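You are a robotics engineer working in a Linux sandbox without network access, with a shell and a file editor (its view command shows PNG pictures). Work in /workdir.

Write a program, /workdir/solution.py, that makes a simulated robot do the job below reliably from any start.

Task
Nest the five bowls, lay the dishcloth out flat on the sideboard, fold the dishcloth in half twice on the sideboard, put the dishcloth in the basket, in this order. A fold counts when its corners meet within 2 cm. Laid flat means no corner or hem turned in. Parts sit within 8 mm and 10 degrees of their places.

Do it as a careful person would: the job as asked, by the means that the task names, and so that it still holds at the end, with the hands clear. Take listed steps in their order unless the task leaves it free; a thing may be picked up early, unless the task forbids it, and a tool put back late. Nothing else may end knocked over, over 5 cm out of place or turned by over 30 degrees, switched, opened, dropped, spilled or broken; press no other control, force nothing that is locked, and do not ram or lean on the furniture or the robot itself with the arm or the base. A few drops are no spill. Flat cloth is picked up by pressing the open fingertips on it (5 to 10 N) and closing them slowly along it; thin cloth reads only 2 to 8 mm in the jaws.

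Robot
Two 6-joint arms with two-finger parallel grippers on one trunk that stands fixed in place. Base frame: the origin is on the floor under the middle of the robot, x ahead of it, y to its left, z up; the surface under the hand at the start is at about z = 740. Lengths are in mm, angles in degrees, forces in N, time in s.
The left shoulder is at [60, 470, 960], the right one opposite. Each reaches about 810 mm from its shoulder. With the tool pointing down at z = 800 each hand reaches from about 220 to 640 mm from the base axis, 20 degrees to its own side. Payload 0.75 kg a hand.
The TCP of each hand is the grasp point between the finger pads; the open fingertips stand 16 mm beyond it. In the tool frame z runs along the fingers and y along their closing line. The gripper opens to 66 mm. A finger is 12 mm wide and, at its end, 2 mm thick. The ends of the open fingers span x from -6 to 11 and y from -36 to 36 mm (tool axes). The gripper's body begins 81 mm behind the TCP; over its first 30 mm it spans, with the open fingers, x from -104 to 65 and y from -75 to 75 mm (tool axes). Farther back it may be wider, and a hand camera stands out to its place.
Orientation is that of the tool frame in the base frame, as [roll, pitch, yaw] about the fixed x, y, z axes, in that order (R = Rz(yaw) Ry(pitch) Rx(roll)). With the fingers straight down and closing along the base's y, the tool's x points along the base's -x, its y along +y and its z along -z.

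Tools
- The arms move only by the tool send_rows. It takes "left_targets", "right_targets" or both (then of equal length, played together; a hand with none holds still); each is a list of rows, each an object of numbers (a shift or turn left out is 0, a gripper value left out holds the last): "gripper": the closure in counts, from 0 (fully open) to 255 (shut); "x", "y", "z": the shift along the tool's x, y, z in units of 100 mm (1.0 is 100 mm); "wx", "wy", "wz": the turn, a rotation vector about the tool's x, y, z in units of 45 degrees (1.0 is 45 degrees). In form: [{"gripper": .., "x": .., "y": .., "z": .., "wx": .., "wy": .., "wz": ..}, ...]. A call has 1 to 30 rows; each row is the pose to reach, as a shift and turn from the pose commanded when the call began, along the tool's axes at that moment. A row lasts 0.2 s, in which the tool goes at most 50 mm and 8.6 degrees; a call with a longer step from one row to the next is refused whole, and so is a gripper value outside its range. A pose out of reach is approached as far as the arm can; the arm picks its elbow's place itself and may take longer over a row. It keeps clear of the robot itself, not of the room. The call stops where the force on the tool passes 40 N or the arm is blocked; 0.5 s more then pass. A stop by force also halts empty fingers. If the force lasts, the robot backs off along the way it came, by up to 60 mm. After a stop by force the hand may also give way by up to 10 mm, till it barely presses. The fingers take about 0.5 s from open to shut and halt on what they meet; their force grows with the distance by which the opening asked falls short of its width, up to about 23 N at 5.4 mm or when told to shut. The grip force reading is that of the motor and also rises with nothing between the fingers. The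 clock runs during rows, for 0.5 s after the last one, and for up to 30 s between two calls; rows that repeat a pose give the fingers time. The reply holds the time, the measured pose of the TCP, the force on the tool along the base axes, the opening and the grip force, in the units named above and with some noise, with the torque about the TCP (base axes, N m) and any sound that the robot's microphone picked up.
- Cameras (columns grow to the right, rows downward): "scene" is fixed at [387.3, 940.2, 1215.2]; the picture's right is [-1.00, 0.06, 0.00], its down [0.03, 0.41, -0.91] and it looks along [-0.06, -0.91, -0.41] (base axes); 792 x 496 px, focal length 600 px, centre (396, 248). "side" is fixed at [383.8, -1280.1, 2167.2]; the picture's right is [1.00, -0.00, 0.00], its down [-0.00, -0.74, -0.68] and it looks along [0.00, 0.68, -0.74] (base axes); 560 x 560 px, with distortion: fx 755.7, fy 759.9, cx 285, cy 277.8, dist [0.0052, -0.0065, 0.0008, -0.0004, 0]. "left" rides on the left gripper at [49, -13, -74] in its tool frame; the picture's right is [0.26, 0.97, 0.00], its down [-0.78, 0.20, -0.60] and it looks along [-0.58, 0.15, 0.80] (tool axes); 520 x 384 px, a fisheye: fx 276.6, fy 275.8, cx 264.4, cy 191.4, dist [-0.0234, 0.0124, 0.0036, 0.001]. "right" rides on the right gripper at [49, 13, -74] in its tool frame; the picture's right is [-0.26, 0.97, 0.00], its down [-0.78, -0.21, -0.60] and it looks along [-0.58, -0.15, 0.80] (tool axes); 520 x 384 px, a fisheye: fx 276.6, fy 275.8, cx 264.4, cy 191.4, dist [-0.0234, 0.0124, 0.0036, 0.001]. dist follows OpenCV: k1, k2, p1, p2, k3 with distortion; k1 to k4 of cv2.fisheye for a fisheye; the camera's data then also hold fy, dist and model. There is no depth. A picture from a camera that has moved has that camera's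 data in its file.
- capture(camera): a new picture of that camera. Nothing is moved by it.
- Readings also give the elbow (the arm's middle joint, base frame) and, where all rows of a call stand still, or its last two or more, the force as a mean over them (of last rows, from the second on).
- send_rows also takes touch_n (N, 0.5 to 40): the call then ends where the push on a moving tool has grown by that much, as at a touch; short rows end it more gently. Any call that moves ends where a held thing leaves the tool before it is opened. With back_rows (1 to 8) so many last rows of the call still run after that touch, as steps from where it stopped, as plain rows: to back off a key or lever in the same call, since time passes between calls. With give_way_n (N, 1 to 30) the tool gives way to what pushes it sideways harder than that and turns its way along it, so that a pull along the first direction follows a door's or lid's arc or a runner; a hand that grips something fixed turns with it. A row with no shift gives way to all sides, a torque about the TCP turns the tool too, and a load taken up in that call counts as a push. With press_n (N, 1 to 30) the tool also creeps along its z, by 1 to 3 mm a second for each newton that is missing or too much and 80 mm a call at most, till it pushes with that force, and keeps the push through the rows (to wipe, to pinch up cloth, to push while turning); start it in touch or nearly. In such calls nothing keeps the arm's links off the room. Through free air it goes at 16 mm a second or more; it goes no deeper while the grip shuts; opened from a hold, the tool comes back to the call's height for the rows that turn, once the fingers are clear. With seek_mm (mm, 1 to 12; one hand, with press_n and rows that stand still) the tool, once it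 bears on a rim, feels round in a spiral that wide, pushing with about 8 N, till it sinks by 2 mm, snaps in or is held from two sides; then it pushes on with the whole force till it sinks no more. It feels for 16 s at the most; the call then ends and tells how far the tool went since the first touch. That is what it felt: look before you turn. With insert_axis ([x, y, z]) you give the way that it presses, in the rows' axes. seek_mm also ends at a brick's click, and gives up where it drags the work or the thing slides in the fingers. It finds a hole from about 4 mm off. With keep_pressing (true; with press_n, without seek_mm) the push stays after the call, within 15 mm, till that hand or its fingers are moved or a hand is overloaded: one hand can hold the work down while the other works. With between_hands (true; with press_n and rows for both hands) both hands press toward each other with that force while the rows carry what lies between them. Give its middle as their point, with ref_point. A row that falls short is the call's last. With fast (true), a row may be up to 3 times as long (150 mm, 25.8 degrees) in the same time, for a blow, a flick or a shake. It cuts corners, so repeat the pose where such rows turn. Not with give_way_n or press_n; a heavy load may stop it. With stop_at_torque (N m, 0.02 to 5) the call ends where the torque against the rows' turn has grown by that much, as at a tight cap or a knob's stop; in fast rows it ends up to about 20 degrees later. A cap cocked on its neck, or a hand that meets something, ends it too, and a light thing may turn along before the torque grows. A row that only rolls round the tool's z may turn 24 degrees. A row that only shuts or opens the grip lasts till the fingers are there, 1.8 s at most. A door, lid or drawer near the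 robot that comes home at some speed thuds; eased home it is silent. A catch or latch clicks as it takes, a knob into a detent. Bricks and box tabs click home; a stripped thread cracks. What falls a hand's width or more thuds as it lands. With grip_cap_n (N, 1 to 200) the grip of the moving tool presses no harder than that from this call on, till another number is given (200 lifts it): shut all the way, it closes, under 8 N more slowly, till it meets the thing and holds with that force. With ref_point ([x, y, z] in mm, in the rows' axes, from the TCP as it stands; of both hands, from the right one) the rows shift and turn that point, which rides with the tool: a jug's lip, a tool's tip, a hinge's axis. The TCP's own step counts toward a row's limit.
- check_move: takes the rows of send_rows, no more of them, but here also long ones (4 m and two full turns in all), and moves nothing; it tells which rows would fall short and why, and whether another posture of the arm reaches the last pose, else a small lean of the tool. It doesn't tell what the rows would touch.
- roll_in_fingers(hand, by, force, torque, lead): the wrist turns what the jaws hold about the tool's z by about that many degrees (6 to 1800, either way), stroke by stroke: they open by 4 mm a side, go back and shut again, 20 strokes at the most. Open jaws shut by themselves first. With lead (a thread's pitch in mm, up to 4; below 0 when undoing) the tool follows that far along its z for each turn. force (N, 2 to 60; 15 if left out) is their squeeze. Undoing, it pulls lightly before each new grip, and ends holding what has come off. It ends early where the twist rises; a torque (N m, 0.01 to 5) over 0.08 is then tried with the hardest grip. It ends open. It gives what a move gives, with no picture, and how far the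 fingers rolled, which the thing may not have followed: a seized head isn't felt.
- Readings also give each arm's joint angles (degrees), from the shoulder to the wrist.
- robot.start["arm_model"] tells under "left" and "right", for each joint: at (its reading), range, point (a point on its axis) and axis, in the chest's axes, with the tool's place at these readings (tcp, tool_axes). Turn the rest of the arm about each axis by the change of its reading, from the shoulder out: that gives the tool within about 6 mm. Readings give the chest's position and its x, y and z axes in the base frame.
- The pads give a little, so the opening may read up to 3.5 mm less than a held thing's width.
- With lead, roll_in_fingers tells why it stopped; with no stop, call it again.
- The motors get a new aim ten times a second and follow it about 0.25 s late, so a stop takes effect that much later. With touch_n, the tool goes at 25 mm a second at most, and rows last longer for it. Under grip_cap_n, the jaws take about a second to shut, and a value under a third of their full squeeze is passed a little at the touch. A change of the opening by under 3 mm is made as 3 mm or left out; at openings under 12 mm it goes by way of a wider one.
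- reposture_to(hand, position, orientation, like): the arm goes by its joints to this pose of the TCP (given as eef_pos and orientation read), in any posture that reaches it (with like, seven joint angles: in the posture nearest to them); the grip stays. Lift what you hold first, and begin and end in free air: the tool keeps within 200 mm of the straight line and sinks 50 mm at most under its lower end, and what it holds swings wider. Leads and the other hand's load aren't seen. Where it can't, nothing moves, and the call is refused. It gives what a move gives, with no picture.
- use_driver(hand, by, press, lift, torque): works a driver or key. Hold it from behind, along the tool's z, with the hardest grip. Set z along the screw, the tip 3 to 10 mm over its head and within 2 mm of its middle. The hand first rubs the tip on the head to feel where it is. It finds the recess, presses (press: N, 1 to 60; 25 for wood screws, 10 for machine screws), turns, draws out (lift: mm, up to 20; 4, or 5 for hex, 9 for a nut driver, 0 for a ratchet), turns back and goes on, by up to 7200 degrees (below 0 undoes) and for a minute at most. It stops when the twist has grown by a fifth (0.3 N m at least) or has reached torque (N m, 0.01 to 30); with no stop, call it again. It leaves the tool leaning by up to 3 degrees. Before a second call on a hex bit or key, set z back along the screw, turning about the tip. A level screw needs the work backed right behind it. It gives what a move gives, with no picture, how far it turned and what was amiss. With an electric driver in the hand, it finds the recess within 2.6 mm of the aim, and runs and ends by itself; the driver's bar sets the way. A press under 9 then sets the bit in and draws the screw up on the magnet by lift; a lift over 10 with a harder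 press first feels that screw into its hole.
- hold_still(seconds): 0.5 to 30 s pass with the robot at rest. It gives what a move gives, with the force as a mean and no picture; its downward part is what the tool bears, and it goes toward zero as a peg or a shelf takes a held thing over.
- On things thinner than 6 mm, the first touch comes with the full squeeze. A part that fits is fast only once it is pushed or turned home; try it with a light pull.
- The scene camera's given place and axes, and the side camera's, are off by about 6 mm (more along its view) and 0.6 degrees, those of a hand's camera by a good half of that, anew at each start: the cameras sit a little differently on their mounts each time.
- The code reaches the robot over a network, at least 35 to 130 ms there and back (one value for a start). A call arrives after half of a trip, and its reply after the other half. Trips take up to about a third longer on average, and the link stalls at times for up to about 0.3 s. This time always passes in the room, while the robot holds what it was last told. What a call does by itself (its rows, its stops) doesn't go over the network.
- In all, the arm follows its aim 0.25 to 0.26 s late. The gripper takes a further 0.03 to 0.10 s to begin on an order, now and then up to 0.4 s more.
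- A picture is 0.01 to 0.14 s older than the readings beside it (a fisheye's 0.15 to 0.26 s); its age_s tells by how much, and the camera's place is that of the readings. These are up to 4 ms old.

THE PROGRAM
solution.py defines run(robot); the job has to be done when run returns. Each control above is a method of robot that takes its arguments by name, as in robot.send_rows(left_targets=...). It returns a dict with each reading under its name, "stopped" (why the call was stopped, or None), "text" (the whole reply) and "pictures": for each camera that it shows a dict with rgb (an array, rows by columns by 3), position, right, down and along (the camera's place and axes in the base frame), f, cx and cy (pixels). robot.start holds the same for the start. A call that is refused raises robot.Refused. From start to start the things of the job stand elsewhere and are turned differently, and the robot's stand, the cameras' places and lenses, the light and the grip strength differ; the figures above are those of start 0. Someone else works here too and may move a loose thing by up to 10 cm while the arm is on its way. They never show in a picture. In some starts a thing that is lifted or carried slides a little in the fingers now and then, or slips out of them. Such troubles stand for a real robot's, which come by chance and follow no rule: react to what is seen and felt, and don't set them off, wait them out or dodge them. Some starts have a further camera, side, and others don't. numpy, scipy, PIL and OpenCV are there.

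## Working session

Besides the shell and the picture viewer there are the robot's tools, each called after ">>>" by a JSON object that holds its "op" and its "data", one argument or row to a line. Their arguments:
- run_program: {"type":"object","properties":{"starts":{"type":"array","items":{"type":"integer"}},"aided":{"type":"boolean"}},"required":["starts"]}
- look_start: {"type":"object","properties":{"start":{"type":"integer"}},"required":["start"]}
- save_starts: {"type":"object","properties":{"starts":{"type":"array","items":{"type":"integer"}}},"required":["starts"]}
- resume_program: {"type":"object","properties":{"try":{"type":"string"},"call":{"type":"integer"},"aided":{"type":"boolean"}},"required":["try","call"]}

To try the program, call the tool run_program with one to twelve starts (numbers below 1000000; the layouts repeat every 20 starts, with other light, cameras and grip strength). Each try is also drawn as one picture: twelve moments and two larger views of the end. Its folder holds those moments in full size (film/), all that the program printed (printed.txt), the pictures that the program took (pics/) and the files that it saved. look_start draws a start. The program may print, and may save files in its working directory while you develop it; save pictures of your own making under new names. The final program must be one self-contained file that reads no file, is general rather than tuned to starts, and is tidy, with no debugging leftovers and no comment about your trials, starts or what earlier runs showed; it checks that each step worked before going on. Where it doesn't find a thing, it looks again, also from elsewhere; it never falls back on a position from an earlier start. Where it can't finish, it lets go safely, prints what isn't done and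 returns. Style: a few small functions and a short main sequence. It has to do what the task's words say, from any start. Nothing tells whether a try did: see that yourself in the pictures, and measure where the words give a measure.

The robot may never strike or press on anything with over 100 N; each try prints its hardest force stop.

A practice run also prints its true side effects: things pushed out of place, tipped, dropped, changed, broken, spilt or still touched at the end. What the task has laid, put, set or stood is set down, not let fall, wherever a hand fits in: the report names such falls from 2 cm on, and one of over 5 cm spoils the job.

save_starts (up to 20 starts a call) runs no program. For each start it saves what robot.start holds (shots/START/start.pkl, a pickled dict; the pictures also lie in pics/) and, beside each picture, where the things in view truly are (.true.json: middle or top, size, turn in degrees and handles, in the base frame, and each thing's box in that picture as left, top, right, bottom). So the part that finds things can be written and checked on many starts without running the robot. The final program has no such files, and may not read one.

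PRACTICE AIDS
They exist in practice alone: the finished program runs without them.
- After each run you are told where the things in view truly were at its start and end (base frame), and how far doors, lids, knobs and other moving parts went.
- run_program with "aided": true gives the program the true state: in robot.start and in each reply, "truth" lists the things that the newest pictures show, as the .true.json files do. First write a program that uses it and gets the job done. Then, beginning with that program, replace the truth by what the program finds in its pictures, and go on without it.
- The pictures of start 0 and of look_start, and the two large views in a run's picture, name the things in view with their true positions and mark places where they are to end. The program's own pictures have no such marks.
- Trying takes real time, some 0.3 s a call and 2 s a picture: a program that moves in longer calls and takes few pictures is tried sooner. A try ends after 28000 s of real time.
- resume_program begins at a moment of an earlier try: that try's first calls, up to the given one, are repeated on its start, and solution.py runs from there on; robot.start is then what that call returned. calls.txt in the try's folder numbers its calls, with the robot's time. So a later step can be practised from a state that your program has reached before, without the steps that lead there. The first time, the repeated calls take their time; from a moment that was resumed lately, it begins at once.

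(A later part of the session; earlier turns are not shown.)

View /workdir/v/a.jpg

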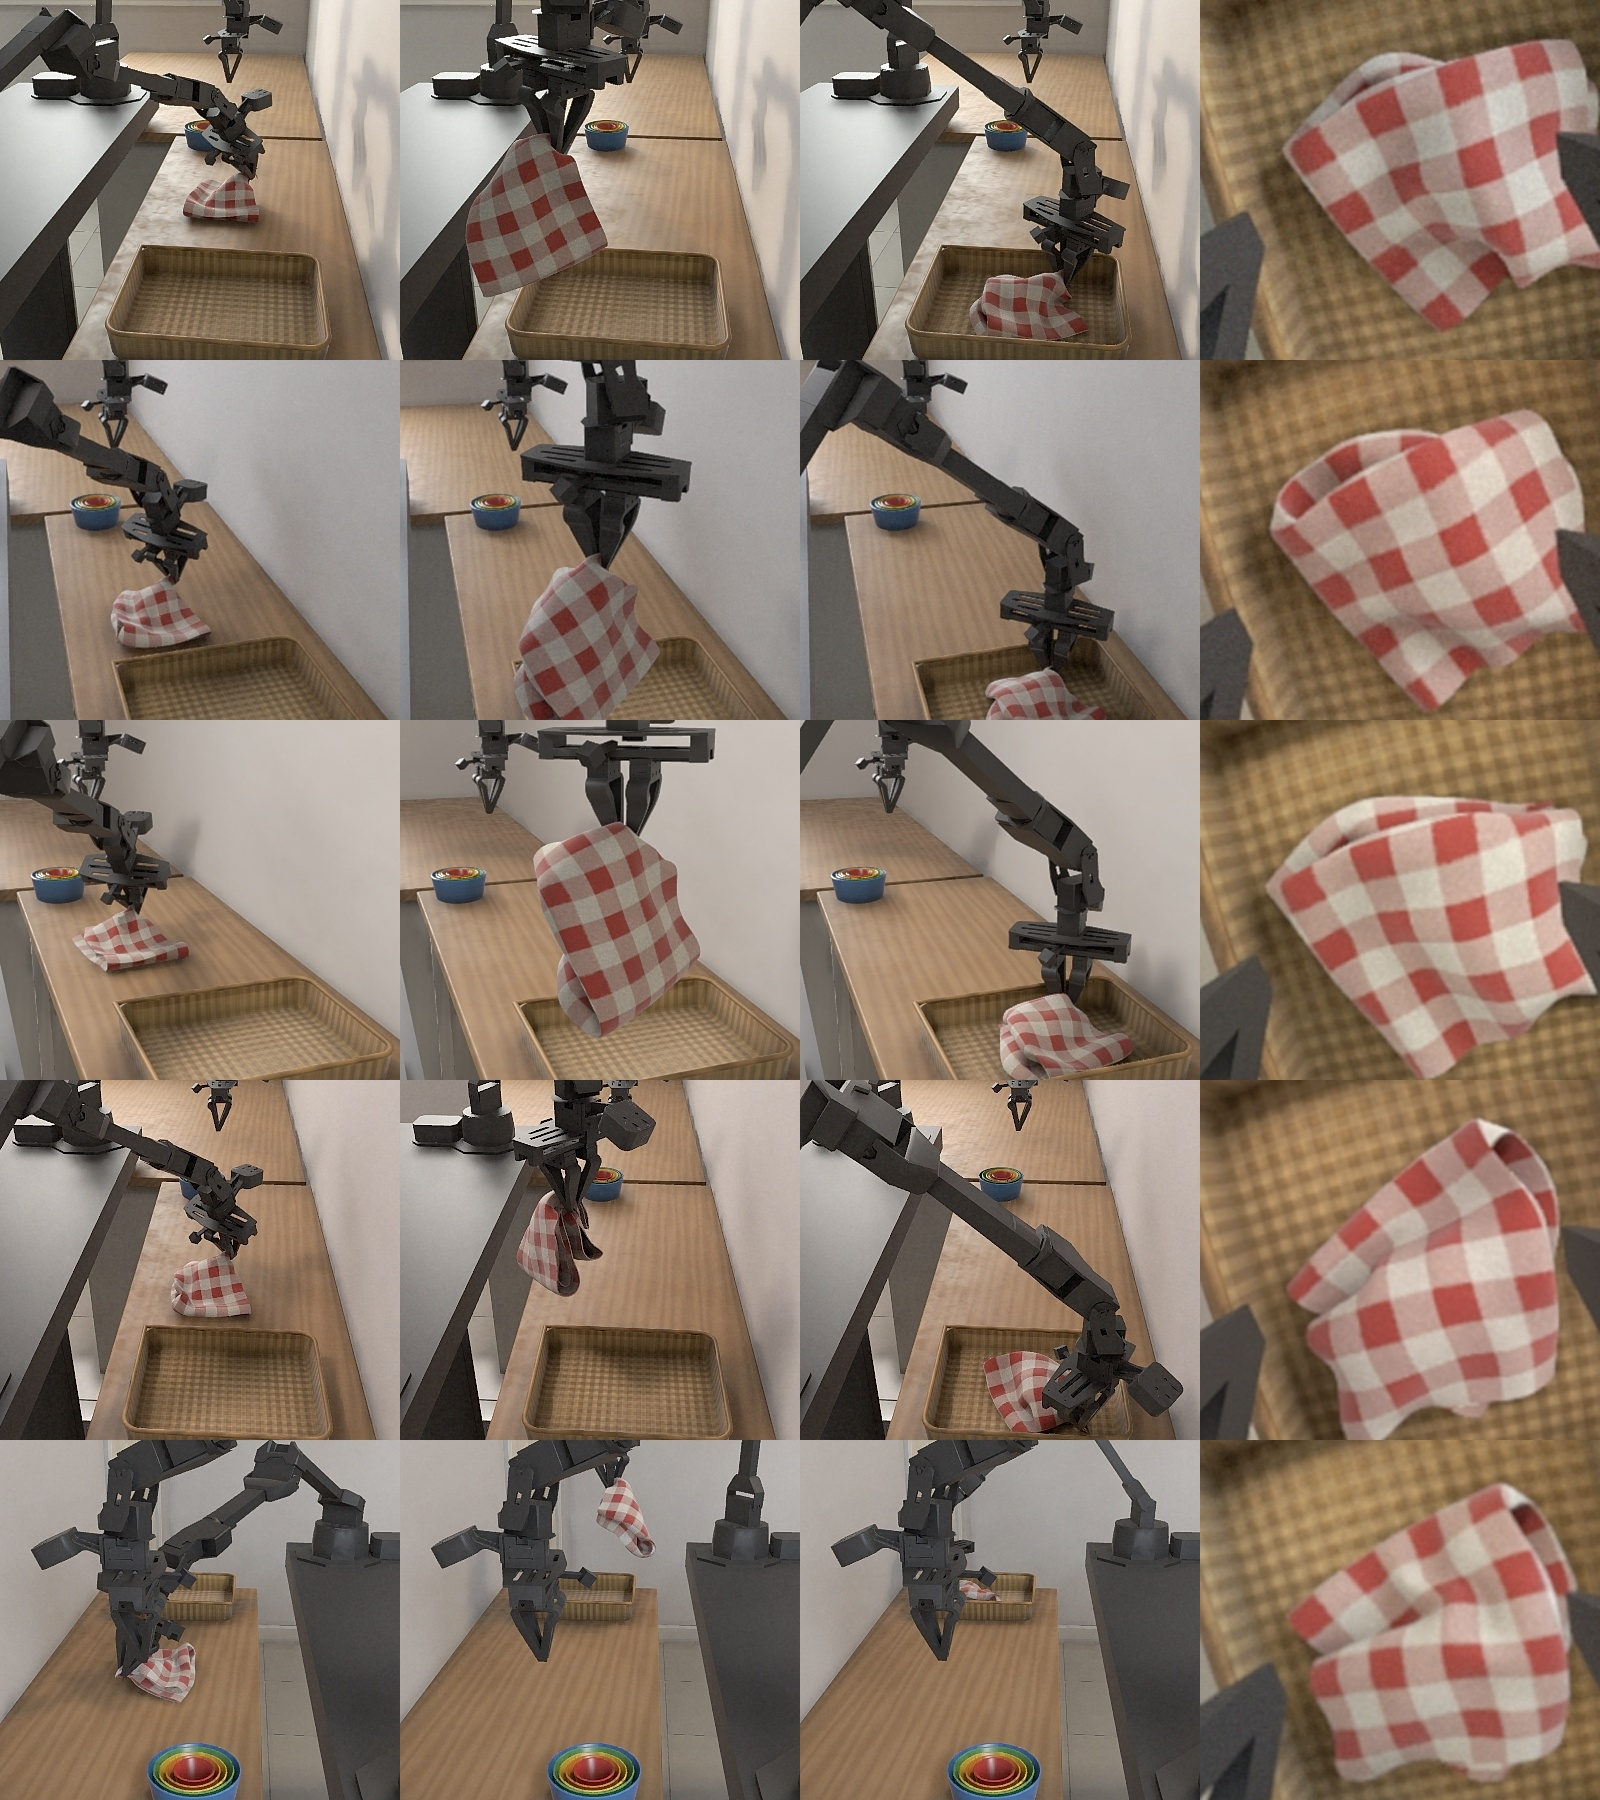

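```bash
cd /workdir; wc -l src/*.py; cat src/6_cloth.py
```

```text
  323 src/1_core.py
   63 src/2_ways.py
  292 src/3_view.py
  201 src/4_bowls.py
  141 src/5_cloth_view.py
  381 src/6_cloth.py
   30 src/7_main.py
 1431 total
# ---------------------------------------------------------------- laying the cloth flat

FLAT = at((420, 5))                           # middle of the cloth when it lies spread
OUTWARD = (135, -135, -45, 45)                # to its corners: near left, near right, far right, far left


def touching(point, yaw, lean, heading):
    """Pose in which the lower edge of the leaning fingertips is at the point's height."""
    return point + UP * 5.5 * np.sin(np.radians(abs(lean))), pointing(yaw, lean, heading)


def draw(body, corners):
    """Press a fingertip on each of the corners {index: place} and slide it to where it belongs."""
    starts, ends = {}, {}
    for index, corner in corners.items():
        arm, out = body.left if OUTWARD[index] > 0 else body.right, level(OUTWARD[index])
        goal = FLAT + np.sign(out) * (BREADTH / 2, LENGTH / 2, 0) + 3 * out
        start, end = (at(point - 24 * out, 2) for point in (corner, goal))
        farthest = max(start, end, key=lambda point: apart(point, arm.points[0]))
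        away = bearing(farthest - arm.points[0])
        lean = next((lean for lean in (0, 10, 20, 30) if arm.ease(touching(farthest, away, lean, away)) > 14), 35)
        starts[arm], ends[arm] = touching(start, away, lean, away), touching(end, away, lean, away)
        travel(body, arm, shifted(starts[arm], 45 * UP), clearance=55, width=12, rest=0)
    body.go(raised(starts, 14), speed=80, tolerance=1.5)
    body.go(raised(starts, 2), speed=40, rest=0)
    body.go(raised(starts, 0), press=6)
    body.go(raised(ends, 0), press=6, speed=40, rest=2)
    body.go(raised(ends, 70), speed=70, rest=0)


def raised(poses, height):
    """Routes that take the hands to so high over their poses."""
    return {arm: [shifted(pose, height * UP)] for arm, pose in poses.items()}


def lies_flat(corners, plans):
    """Whether the cloth is as long, broad and large as it can be, and where it was drawn to."""
    sides = [apart(corners[i], corners[(i + 1) % 4]) for i in range(4)]
    area = np.any([plan.cloth for plan in plans], axis=0).sum() / (LENGTH * BREADTH)
    diagonals = [apart(corners[i], corners[i + 2]) for i in range(2)]
    trace("flat?", np.round(sides), np.round(diagonals), round(area, 3), truly(body=None))
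    return (min(np.array(sides) - 2 * (LENGTH, BREADTH)) > -11 and area > 0.91
            and min(diagonals) > np.hypot(LENGTH, BREADTH) - 12 and apart(np.mean(corners, axis=0), FLAT) < 20)


def lay_flat(body):
    """Draw the corners out, singly and then against each other, till the cloth lies flat; its corners."""
    plan = find_cloth(body)
    corners = [plan.corner(heading) for heading in OUTWARD]
    for count, indices in enumerate([(2,), (3,), (0,)] + [(3, 1), (2, 0)] * 5):
        if count >= 6:
            corners, plans = map(list, zip(*[see_corner(body, *each) for each in zip(OUTWARD, corners)]))
            if lies_flat(corners, plans + [find_cloth(body)]):
                return corners
        else:
            for index in indices:
                corners[index], _ = see_corner(body, OUTWARD[index], corners[index])
        draw(body, {index: corners[index] for index in indices})
        trace("drawn", indices, truly(body))
        for index in indices:
            corners[index] = FLAT + np.sign(level(OUTWARD[index])) * (BREADTH / 2, LENGTH / 2, 0)
    raise Unfinished("the dishcloth would not lie flat")


# ---------------------------------------------------------------- pinching it up

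def roll_of(axes):
    """By how many degrees the fingers' closing line is off level."""
    return np.degrees(np.arcsin(axes[2, 1]))


def press_level(body, poses, force, free):
    """Bear down with a force beyond the free loads, rolling each hand till both its fingertips bear."""
    goals, push = dict(poses), dict.fromkeys(poses, 0.6 * force)
    for _ in range(6):
        commands = {}
        for arm, goal in goals.items():
            commands[arm], arm.aim, arm.lead = arm.commands_along([goal] * 2, push[arm])
        body.send(commands)
        rolls = {arm: roll_of(arm.pose[1]) for arm in poses}
        lacks = {arm: force - (arm.load - free[arm]) for arm in poses}
        if max(map(abs, rolls.values())) < 0.3 and max(lacks.values()) < 1:
            break
        for arm, (tip, axes) in goals.items():
            if abs(rolls[arm]) >= 0.3:
                goals[arm] = tip, turn(-rolls[arm] * unit(np.cross(axes[:, 1], UP))) @ axes
            push[arm] += 0.7 * max(lacks[arm], 0)
    trace("press", [((arm.pose[0] - poses[arm][0]).round(1).tolist(), round(arm.load - free[arm], 1), round(rolls[arm], 2)) for arm in poses])


def check_hold(arms):
    if not all(arm.holding for arm in arms):
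        raise Mishap("the fingers did not catch the dishcloth")


def pinch(body, poses, force):
    """Press the open fingertips on flat cloth and close them along it."""
    arms = list(poses)
    body.go(raised(poses, 14), speed=80, tolerance=1.2)
    body.go(raised(poses, 4), speed=30)
    free = {arm: arm.load for arm in arms}
    for _ in range(3):
        press_level(body, poses, force, free)
        widths = [width for width in (58, 50, 41, 33, 25, 16, 8) if width < min(arm.width for arm in arms) - 4] + [0]
        if body.send({arm: [arm.command] * len(widths) for arm in arms}, widths):
            break
    trace("closed", [(arm.width, arm.squeeze, round(arm.load - free[arm], 1)) for arm in arms])
    if min(arm.squeeze for arm in arms) < 8:
        body.move(raised(poses, 3), rest=3)
        trace("eased", [(arm.width, arm.squeeze, round(arm.load - free[arm], 1), round(arm.pose[0][2] - poses[arm][0][2], 1)) for arm in arms])
        body.tighten(arms)
        trace("tight", [(arm.width, arm.squeeze) for arm in arms])
    check_hold(arms)


def scoop(body, arm, pose, opening=44, back=0):
    """Close on a crease from its side, the lower fingertip staying down on the sideboard."""
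    def opened(width, height=0):
        return shifted(pose, (height + abs(pose[1][2, 1]) * width / 2) * UP)

    travel(body, arm, shifted(opened(opening, 40), back), clearance=70, width=opening, rest=0)
    body.go({arm: [shifted(opened(opening, 12), back)]}, speed=60, tolerance=1.2)
    if np.any(back):
        body.go({arm: [shifted(opened(opening), back)]}, speed=30, tolerance=1.5)
    body.go({arm: [opened(opening)]}, speed=30, tolerance=1.5)
    widths = np.linspace(opening, 0, 7)[1:]
    commands, arm.aim, arm.lead = arm.commands_along([opened(width) for width in widths], 0)
    body.send({arm: commands}, list(widths))
    body.tighten([arm])
    trace("scooped", arm.width, (arm.pose[0] - pose[0]).round(1), truly(body))
    check_hold([arm])


def release(body, arms):
    """Open the fingers a little and draw them back along themselves."""
    body.fingers(arms, 18)
    body.go({arm: [shifted(arm.goal, -55 * arm.goal[1][:, 2])] for arm in arms}, speed=60, rest=0)


# ---------------------------------------------------------------- the first fold

SKEW = 7                                      # of the pinch, so that the halves hang without a lateral offset
STRIP = at((352, -50))                        # where the hands lay down the first crease


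def hem_grip(body, arm, near, far):
    """Hover over the middle of the hem between two corners; the pose for pinching it there."""
    along = bearing(far - near)
    inward = along - 90 * arm.side
    middle = (near + far) / 2 + 19 * level(inward)
    travel(body, arm, shifted(touching(middle, inward - SKEW, 8, inward - SKEW), 45 * UP), 60, width=41, rest=2)
    view = body.look(arm)
    hem, border = Plan(view, body).edge(middle, inward + 180), nearest_border(view, middle, along)
    trace("hem", arm.name, round(apart(hem, middle), 1), None if border is None else (border - middle).round(1), truly(body))
    if abs(apart(hem, middle) - 19) > 14:
        raise Mishap("the dishcloth is no longer where it was laid")
    spot = (middle if border is None else border) + (19 - apart(hem, middle)) * level(inward)
    return touching(at(spot, 2), inward - SKEW, 8, inward - SKEW)


def fold_once(body, corners):
    """Lift the cloth by the middles of its short hems, so that it hangs in half, and lay it down."""
    poses = {body.right: hem_grip(body, body.right, corners[1], corners[2]),
             body.left: hem_grip(body, body.left, corners[0], corners[3])}
    pinch(body, poses, 8)
    left, right = (poses[arm][0] for arm in body.arms)

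    def station(middle, height, roll):
        return {arm: (at(middle + [0, arm.side * (apart(left, right) / 2 + 1.5), 0], height),
                      turn([0, -roll, 0]) @ pointing(-90 * arm.side, 8, -90 * arm.side)) for arm in body.arms}

    carry(body, [station((left + right) / 2, 150, 0), station(STRIP + [150, 0, 0], 145, 10)], tolerance=2.5)
    body.robot.hold_still(seconds=1)
    trace("hang", truly(body))
    way = [station(STRIP + [ahead, 0, 0], height, roll) for ahead, height, roll in (
        (145, 130, 12), (115, 110, 15), (62, 68, 25), (36, 44, 30), (18, 24, 32), (0, 10, 32))]
    carry(body, way, speed=60)
    release(body, body.arms)


# ---------------------------------------------------------------- the second fold

ASIDE = at((400, 330), 170), pointing()       # where the left hand waits


def crease_hold(point, lean=25, roll=25):
    """Right hand on the first crease: its tips swung along it by lean, and toward the hems by roll."""
    return point, turn([lean, 0, 0]) @ turn([0, -roll, 0]) @ pointing(90)


def corner_hold(point, dip=38):
    """Left hand on the strip's end, closing from above and below."""
    return point, pointing(0, 90 - dip, -90)


def raise_end(body):
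    """Take the strip by the left end of its crease and raise that till the corners come off the top."""
    left, right = body.arms
    middle = check_fold(find_cloth(body), (BREADTH / 2, LENGTH))[0]
    plan = Plan(overlook(body, left, middle + [-35, LENGTH / 2 - 10, 0], 200), body)
    end = plan.edge(middle + [-20, LENGTH / 2 - 50, 0], 90)
    spot = at(Plan(plan.view, body, 14).edge(end - [0, 18, 0], 180) + [12, 0, 0], 5)
    trace("crease", end.round(1), spot.round(1), truly(body))
    travel(body, left, ASIDE, rest=0)
    scoop(body, right, crease_hold(spot))
    carry(body, [{right: crease_hold(at(spot + [x, y, 0], height), lean, roll)} for x, y, height, lean, roll in (
        (6, -4, 35, 27, 15), (14, -8, 55, 30, 5), (38, -20, 95, 36, -3), V['lift'])], speed=60, tolerance=1.5)
    trace("raised", truly(body))


def corner_sight(body, pose, clearance):
    """Eye and line of sight from a pose to the corners that hang from the raised end."""
    travel(body, body.left, pose, clearance, width=OPEN, rest=2)
    plan = Plan(body.look(body.left), body, 0, red=0.11)
    if len(plan.points) < 500:
        raise Mishap("the raised end of the dishcloth was not seen")
    return plan.view.eye, unit(plan.corner(90) - plan.view.eye)


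def raised_corner(body):
    """Where the hanging corners are: roughly a hem's length from the right hand, then by a second sight."""
    top = body.right.pose[0]
    sights = [corner_sight(body, (at(top[:2] + (25, 62), 115), pointing(90, 35, -90)), 120)]
    eye, sight = sights[0]
    nearest = eye + sight * ((top - eye) @ sight)
    rough = nearest + sight * np.sqrt(max(129 ** 2 - np.sum((nearest - top) ** 2), 0))
    poses = [(rough + axes @ [8, 0, -55], axes) for axes in (pointing(90, lean, -100) for lean in range(50, 20, -3))]
    sights.append(corner_sight(body, next((pose for pose in poses if body.clears(pose)), poses[-1]), 0))
    weights, moments = 0.05 * np.eye(3), 0.05 * rough
    for eye, sight in sights:
        across = np.eye(3) - np.outer(sight, sight)
        weights, moments = weights + across, moments + across @ eye
    corner = np.linalg.solve(weights, moments)
    trace("hanging", (corner - top).round(), (rough - corner).round(), (true_corners()[[0, 3]] - corner).round().astype(int).tolist(), truly(body))
    corner = mend(corner)
    if abs(np.linalg.norm(corner - top) - 129) > 22:
        raise Mishap("the corners of the dishcloth do not hang as they should")
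    return corner


def take_corner(body):
    """Take the hanging corners by their faces and spread the end level between the hands; its span."""
    left, right = body.arms
    top, corner = right.goal[0], raised_corner(body)
    hem = unit(corner - top - [0, 18, 0])
    normal = unit(np.cross(level(-90), hem))
    inward = np.cross(hem, normal)
    square = np.column_stack([-hem, -normal, inward])
    grip = corner - V['inset'] * hem + 21 * inward
    grip[2] = max(grip[2], TOP + 6 + 28 * abs(normal[2]))
    for twist in range(0, 60, 2):
        axes = square @ turn([0, -twist, 0])
        if body.clears((grip, axes)) and body.clears((grip - 42 * axes[:, 2], axes)):
            break
    body.go({left: [(grip - 42 * axes[:, 2], axes)]}, speed=60, width=56, rest=0)
    body.go({left: [(grip, axes)]}, speed=40, tolerance=1.5)
    trace("round", twist, hem.round(2), normal.round(2), truly(body))
    body.fingers([left], 0, rows=7)
    body.tighten([left])
    trace("in", left.width, ((true_corners()[[0, 3]] - left.pose[0]) @ -square[:, [0, 2]]).round().astype(int).tolist(), truly(body))
    body.look(left)
    check_hold([left])
    span, start = np.linalg.norm(left.pose[0] - right.pose[0]) + V['taut'], right.goal

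    def station(share):
        pose = between(start, crease_hold(at((350, 112), 150), 55, 3), share)
        way = unit(grip - top + share * ([span, -3, -V['dz']] - grip + top))
        return {right: pose, left: (pose[0] + span * way, between((grip, axes), corner_hold(grip), share)[1])}

    carry(body, [station(share) for share in (0.25, 0.5, 0.75, 1)], speed=60)
    trace("spread", round(span), truly(body))
    return span


def lay_over(body, span):
    """Hang the strip, lay its lower half down and bring the held end back over it; the corner's place."""
    left, right = body.arms

    def station(y, height, lean, dip=38, roll=3, x=350 + span, slack=0):
        drop = (8 - V['dz']) * (1 - np.clip((y + 80) / 140, 0, 1) * (slack > 0))
        point = at((x, y), height + drop / 2)
        return {right: crease_hold(point + [slack - span, 3, 8 - drop], lean, roll), left: corner_hold(point, dip)}

    carry(body, [station(118, 210, 70, 42), station(135, 290, 85, 45), station(195, 336, 95, 48)], speed=80)
    trace("hang", truly(body))
    carry(body, [station(*each) for each in ((125, 316, 95, 48), (55, 296, 95, 48), (15, 270, 92, 46),
                                             (-25, 235, 90, 44), (-60, 195, 85, 42), (-80, 143, 80))])
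    trace("turn", left.pose[0].round(), truly(body))
    x = 490
    carry(body, [station(*each, slack=4) for each in ((-35, 142, 68, 38, 0), (13, 123, 52, 38, -3),
                                                      (50, 89, 38, 38, 0, x - 5))], speed=60)
    for _ in range(3):
        carry(body, [station(64, 68, 32, 38, 6, x, 4)], speed=60, tolerance=1.5)
        base, _ = Plan(body.look(left), body).left_corner()
        trace("hover", x, base.round(), (true_corners()[[1, 2]] - base)[:, :2].round().tolist(), truly(body))
        if abs(x - base[0] - 24) < 14:
            break
        x = np.clip(base[0] + 24, 430, 520)
    x, y, _ = base - [V['inset'], 28, 0]
    carry(body, [station(y, 35, 26, 38, 12, x, 4)], speed=50, tolerance=1.5)
    carry(body, [station(y, 14, 25, 38, 15, x, 4)], speed=40, tolerance=1.5)
    trace("low", left.pose[0].round(), truly(body))
    return base


def leave_quarter(body, corner):
    """Let go of the laid end, one hand holding it down for the other, and smooth its corner."""
    left, right = body.arms
    release(body, [right])
    body.go({left: [left.goal]}, tolerance=1.5)
    trace("rfree", truly(body))
    pin = at(corner - (58, 72, 0), 7), pointing(0, 35, 80)
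    travel(body, right, shifted(pin, [0, -15, 45]), clearance=60, width=12, rest=0)
    body.go({right: [shifted(pin, 14 * UP)]}, speed=60, rest=2, tolerance=2)
    body.go({right: [pin]}, speed=30, press=3, rest=2)
    trace("pinned", (right.pose[0] - pin[0]).round(), truly(body))
    body.go({left: [shifted(left.goal, 3 * UP)]}, width=10, rest=3)
    body.go({left: [shifted(left.goal, [0, back, up]) for back, up in ((22, 2), (40, 20), (45, 50))]}, speed=40)
    trace("out", truly(body))
    stroke = [(at(corner - (inside, inside + 3, 0), height), pointing(90, 35, -100))
              for inside, height in ((24, 60), (24, 15), (10, 13), (10, 6), (10, 60))]
    body.go({left: stroke[:2]}, speed=60, tolerance=1.5)
    body.go({left: stroke[2:3]}, speed=30, rest=0)
    body.go({left: stroke[3:4]}, speed=30, press=3, rest=2)
    body.go({left: stroke[4:]}, speed=60, rest=0)
    body.go({right: [shifted(pin, 60 * UP)]}, speed=50)
    trace("dabbed", truly(body))
    travel(body, left, ASIDE, rest=0)


# ---------------------------------------------------------------- putting it in the basket

def slide_quarter(body, middle, goal):
    """Slide the folded cloth under the right hand's open fingertips."""
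    arm, away = body.right, bearing(middle - body.right.points[0])
    start, end = (touching(at(point, 8), away, 10, away) for point in (middle, goal))
    travel(body, arm, shifted(start, 16 * UP), width=OPEN, tolerance=2)
    body.go({arm: [start]}, speed=30, press=4, rest=2)
    body.go({arm: [end]}, speed=50, press=4, rest=2)
    body.go({arm: [shifted(end, 70 * UP)]}, speed=70, rest=0)
    trace("slid", truly(body))


def put_in_basket(body, point):
    """Take the quarter near a point by its four corners and lay it in the basket."""
    arm = body.right
    basket, turned = find_basket(body)
    if V['slide']:
        slide_quarter(body, point, point - [10, 115, 0])
        point = point - [10, 115, 0]
    plan = Plan(overlook(body, arm, point + [20, 40, 0], 250), body, 4)
    middle, heading = check_fold(plan, (BREADTH / 2, LENGTH / 2))
    corner = plan.square_corner(heading + 45)
    spot, out = at(corner - V['deep'] * level(heading + 45)), heading + 45
    lean = max(range(0, 36, 5), key=lambda lean: min(arm.ease(touching(spot, out, lean, out)), 15) - lean / 5)
    pose = touching(spot, out, lean, out)
    travel(body, arm, shifted(pose, 40 * UP), clearance=70, width=OPEN, rest=2)
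    body.look(arm)
    trace("over", lean, round(heading), (true_corners() - spot)[:, :2].round().astype(int).tolist(), truly(body))
    pinch(body, {arm: pose}, V['force'])
    body.look(arm)
    trace("beak", arm.width, (true_corners() - arm.pose[0]).round().astype(int).tolist(), truly(body))
    inward, laid = -level(out), turned + V['laid']
    foot = basket - 108 * level(laid)
    carry(body, [{arm: (at(spot + 8 * inward, 45), pose[1])}], speed=40)
    body.look(arm)
    trace("up", arm.width, (true_corners() - arm.pose[0]).round().astype(int).tolist(), truly(body))
    carry(body, [{arm: (at(spot + 60 * inward, 140), pointing(out, lean, out))},
                 {arm: (at(spot + 150 * inward, 215), pointing(out, 10, out))},
                 {arm: (at(spot + 170 * inward - [0, 30, 0], 265), pointing(out, 10, out))},
                 {arm: (at(foot, 265), pointing(laid, 0, laid))}], speed=70)
    body.look(body.left)
    trace("aloft", arm.width, (true_corners() - arm.pose[0]).round().astype(int).tolist(), truly(body))
    carry(body, [{arm: (at(foot + ahead * level(laid), height), pointing(laid, lean, laid))} for ahead, height, lean in (
        (0, 225, 0), (45, 198, 0), (100, 160, 0), (150, 110, 0), (185, 60, 0), (200, 12, 0))], speed=60, tolerance=2)
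    trace("down", arm.width, (true_corners() - arm.pose[0]).round().astype(int).tolist(), truly(body))
    body.fingers([arm], 24, rows=3)
    body.go({arm: [shifted(arm.goal, 70 * UP)]}, speed=50, rest=0)
    middle = check_fold(Plan(overlook(body, arm, basket - [20, 10, 0], 280), body, 12), (BREADTH / 2, LENGTH / 2))[0]
    if apart(middle, basket) > 35:
        raise Unfinished("the dishcloth is not wholly in the basket")
```

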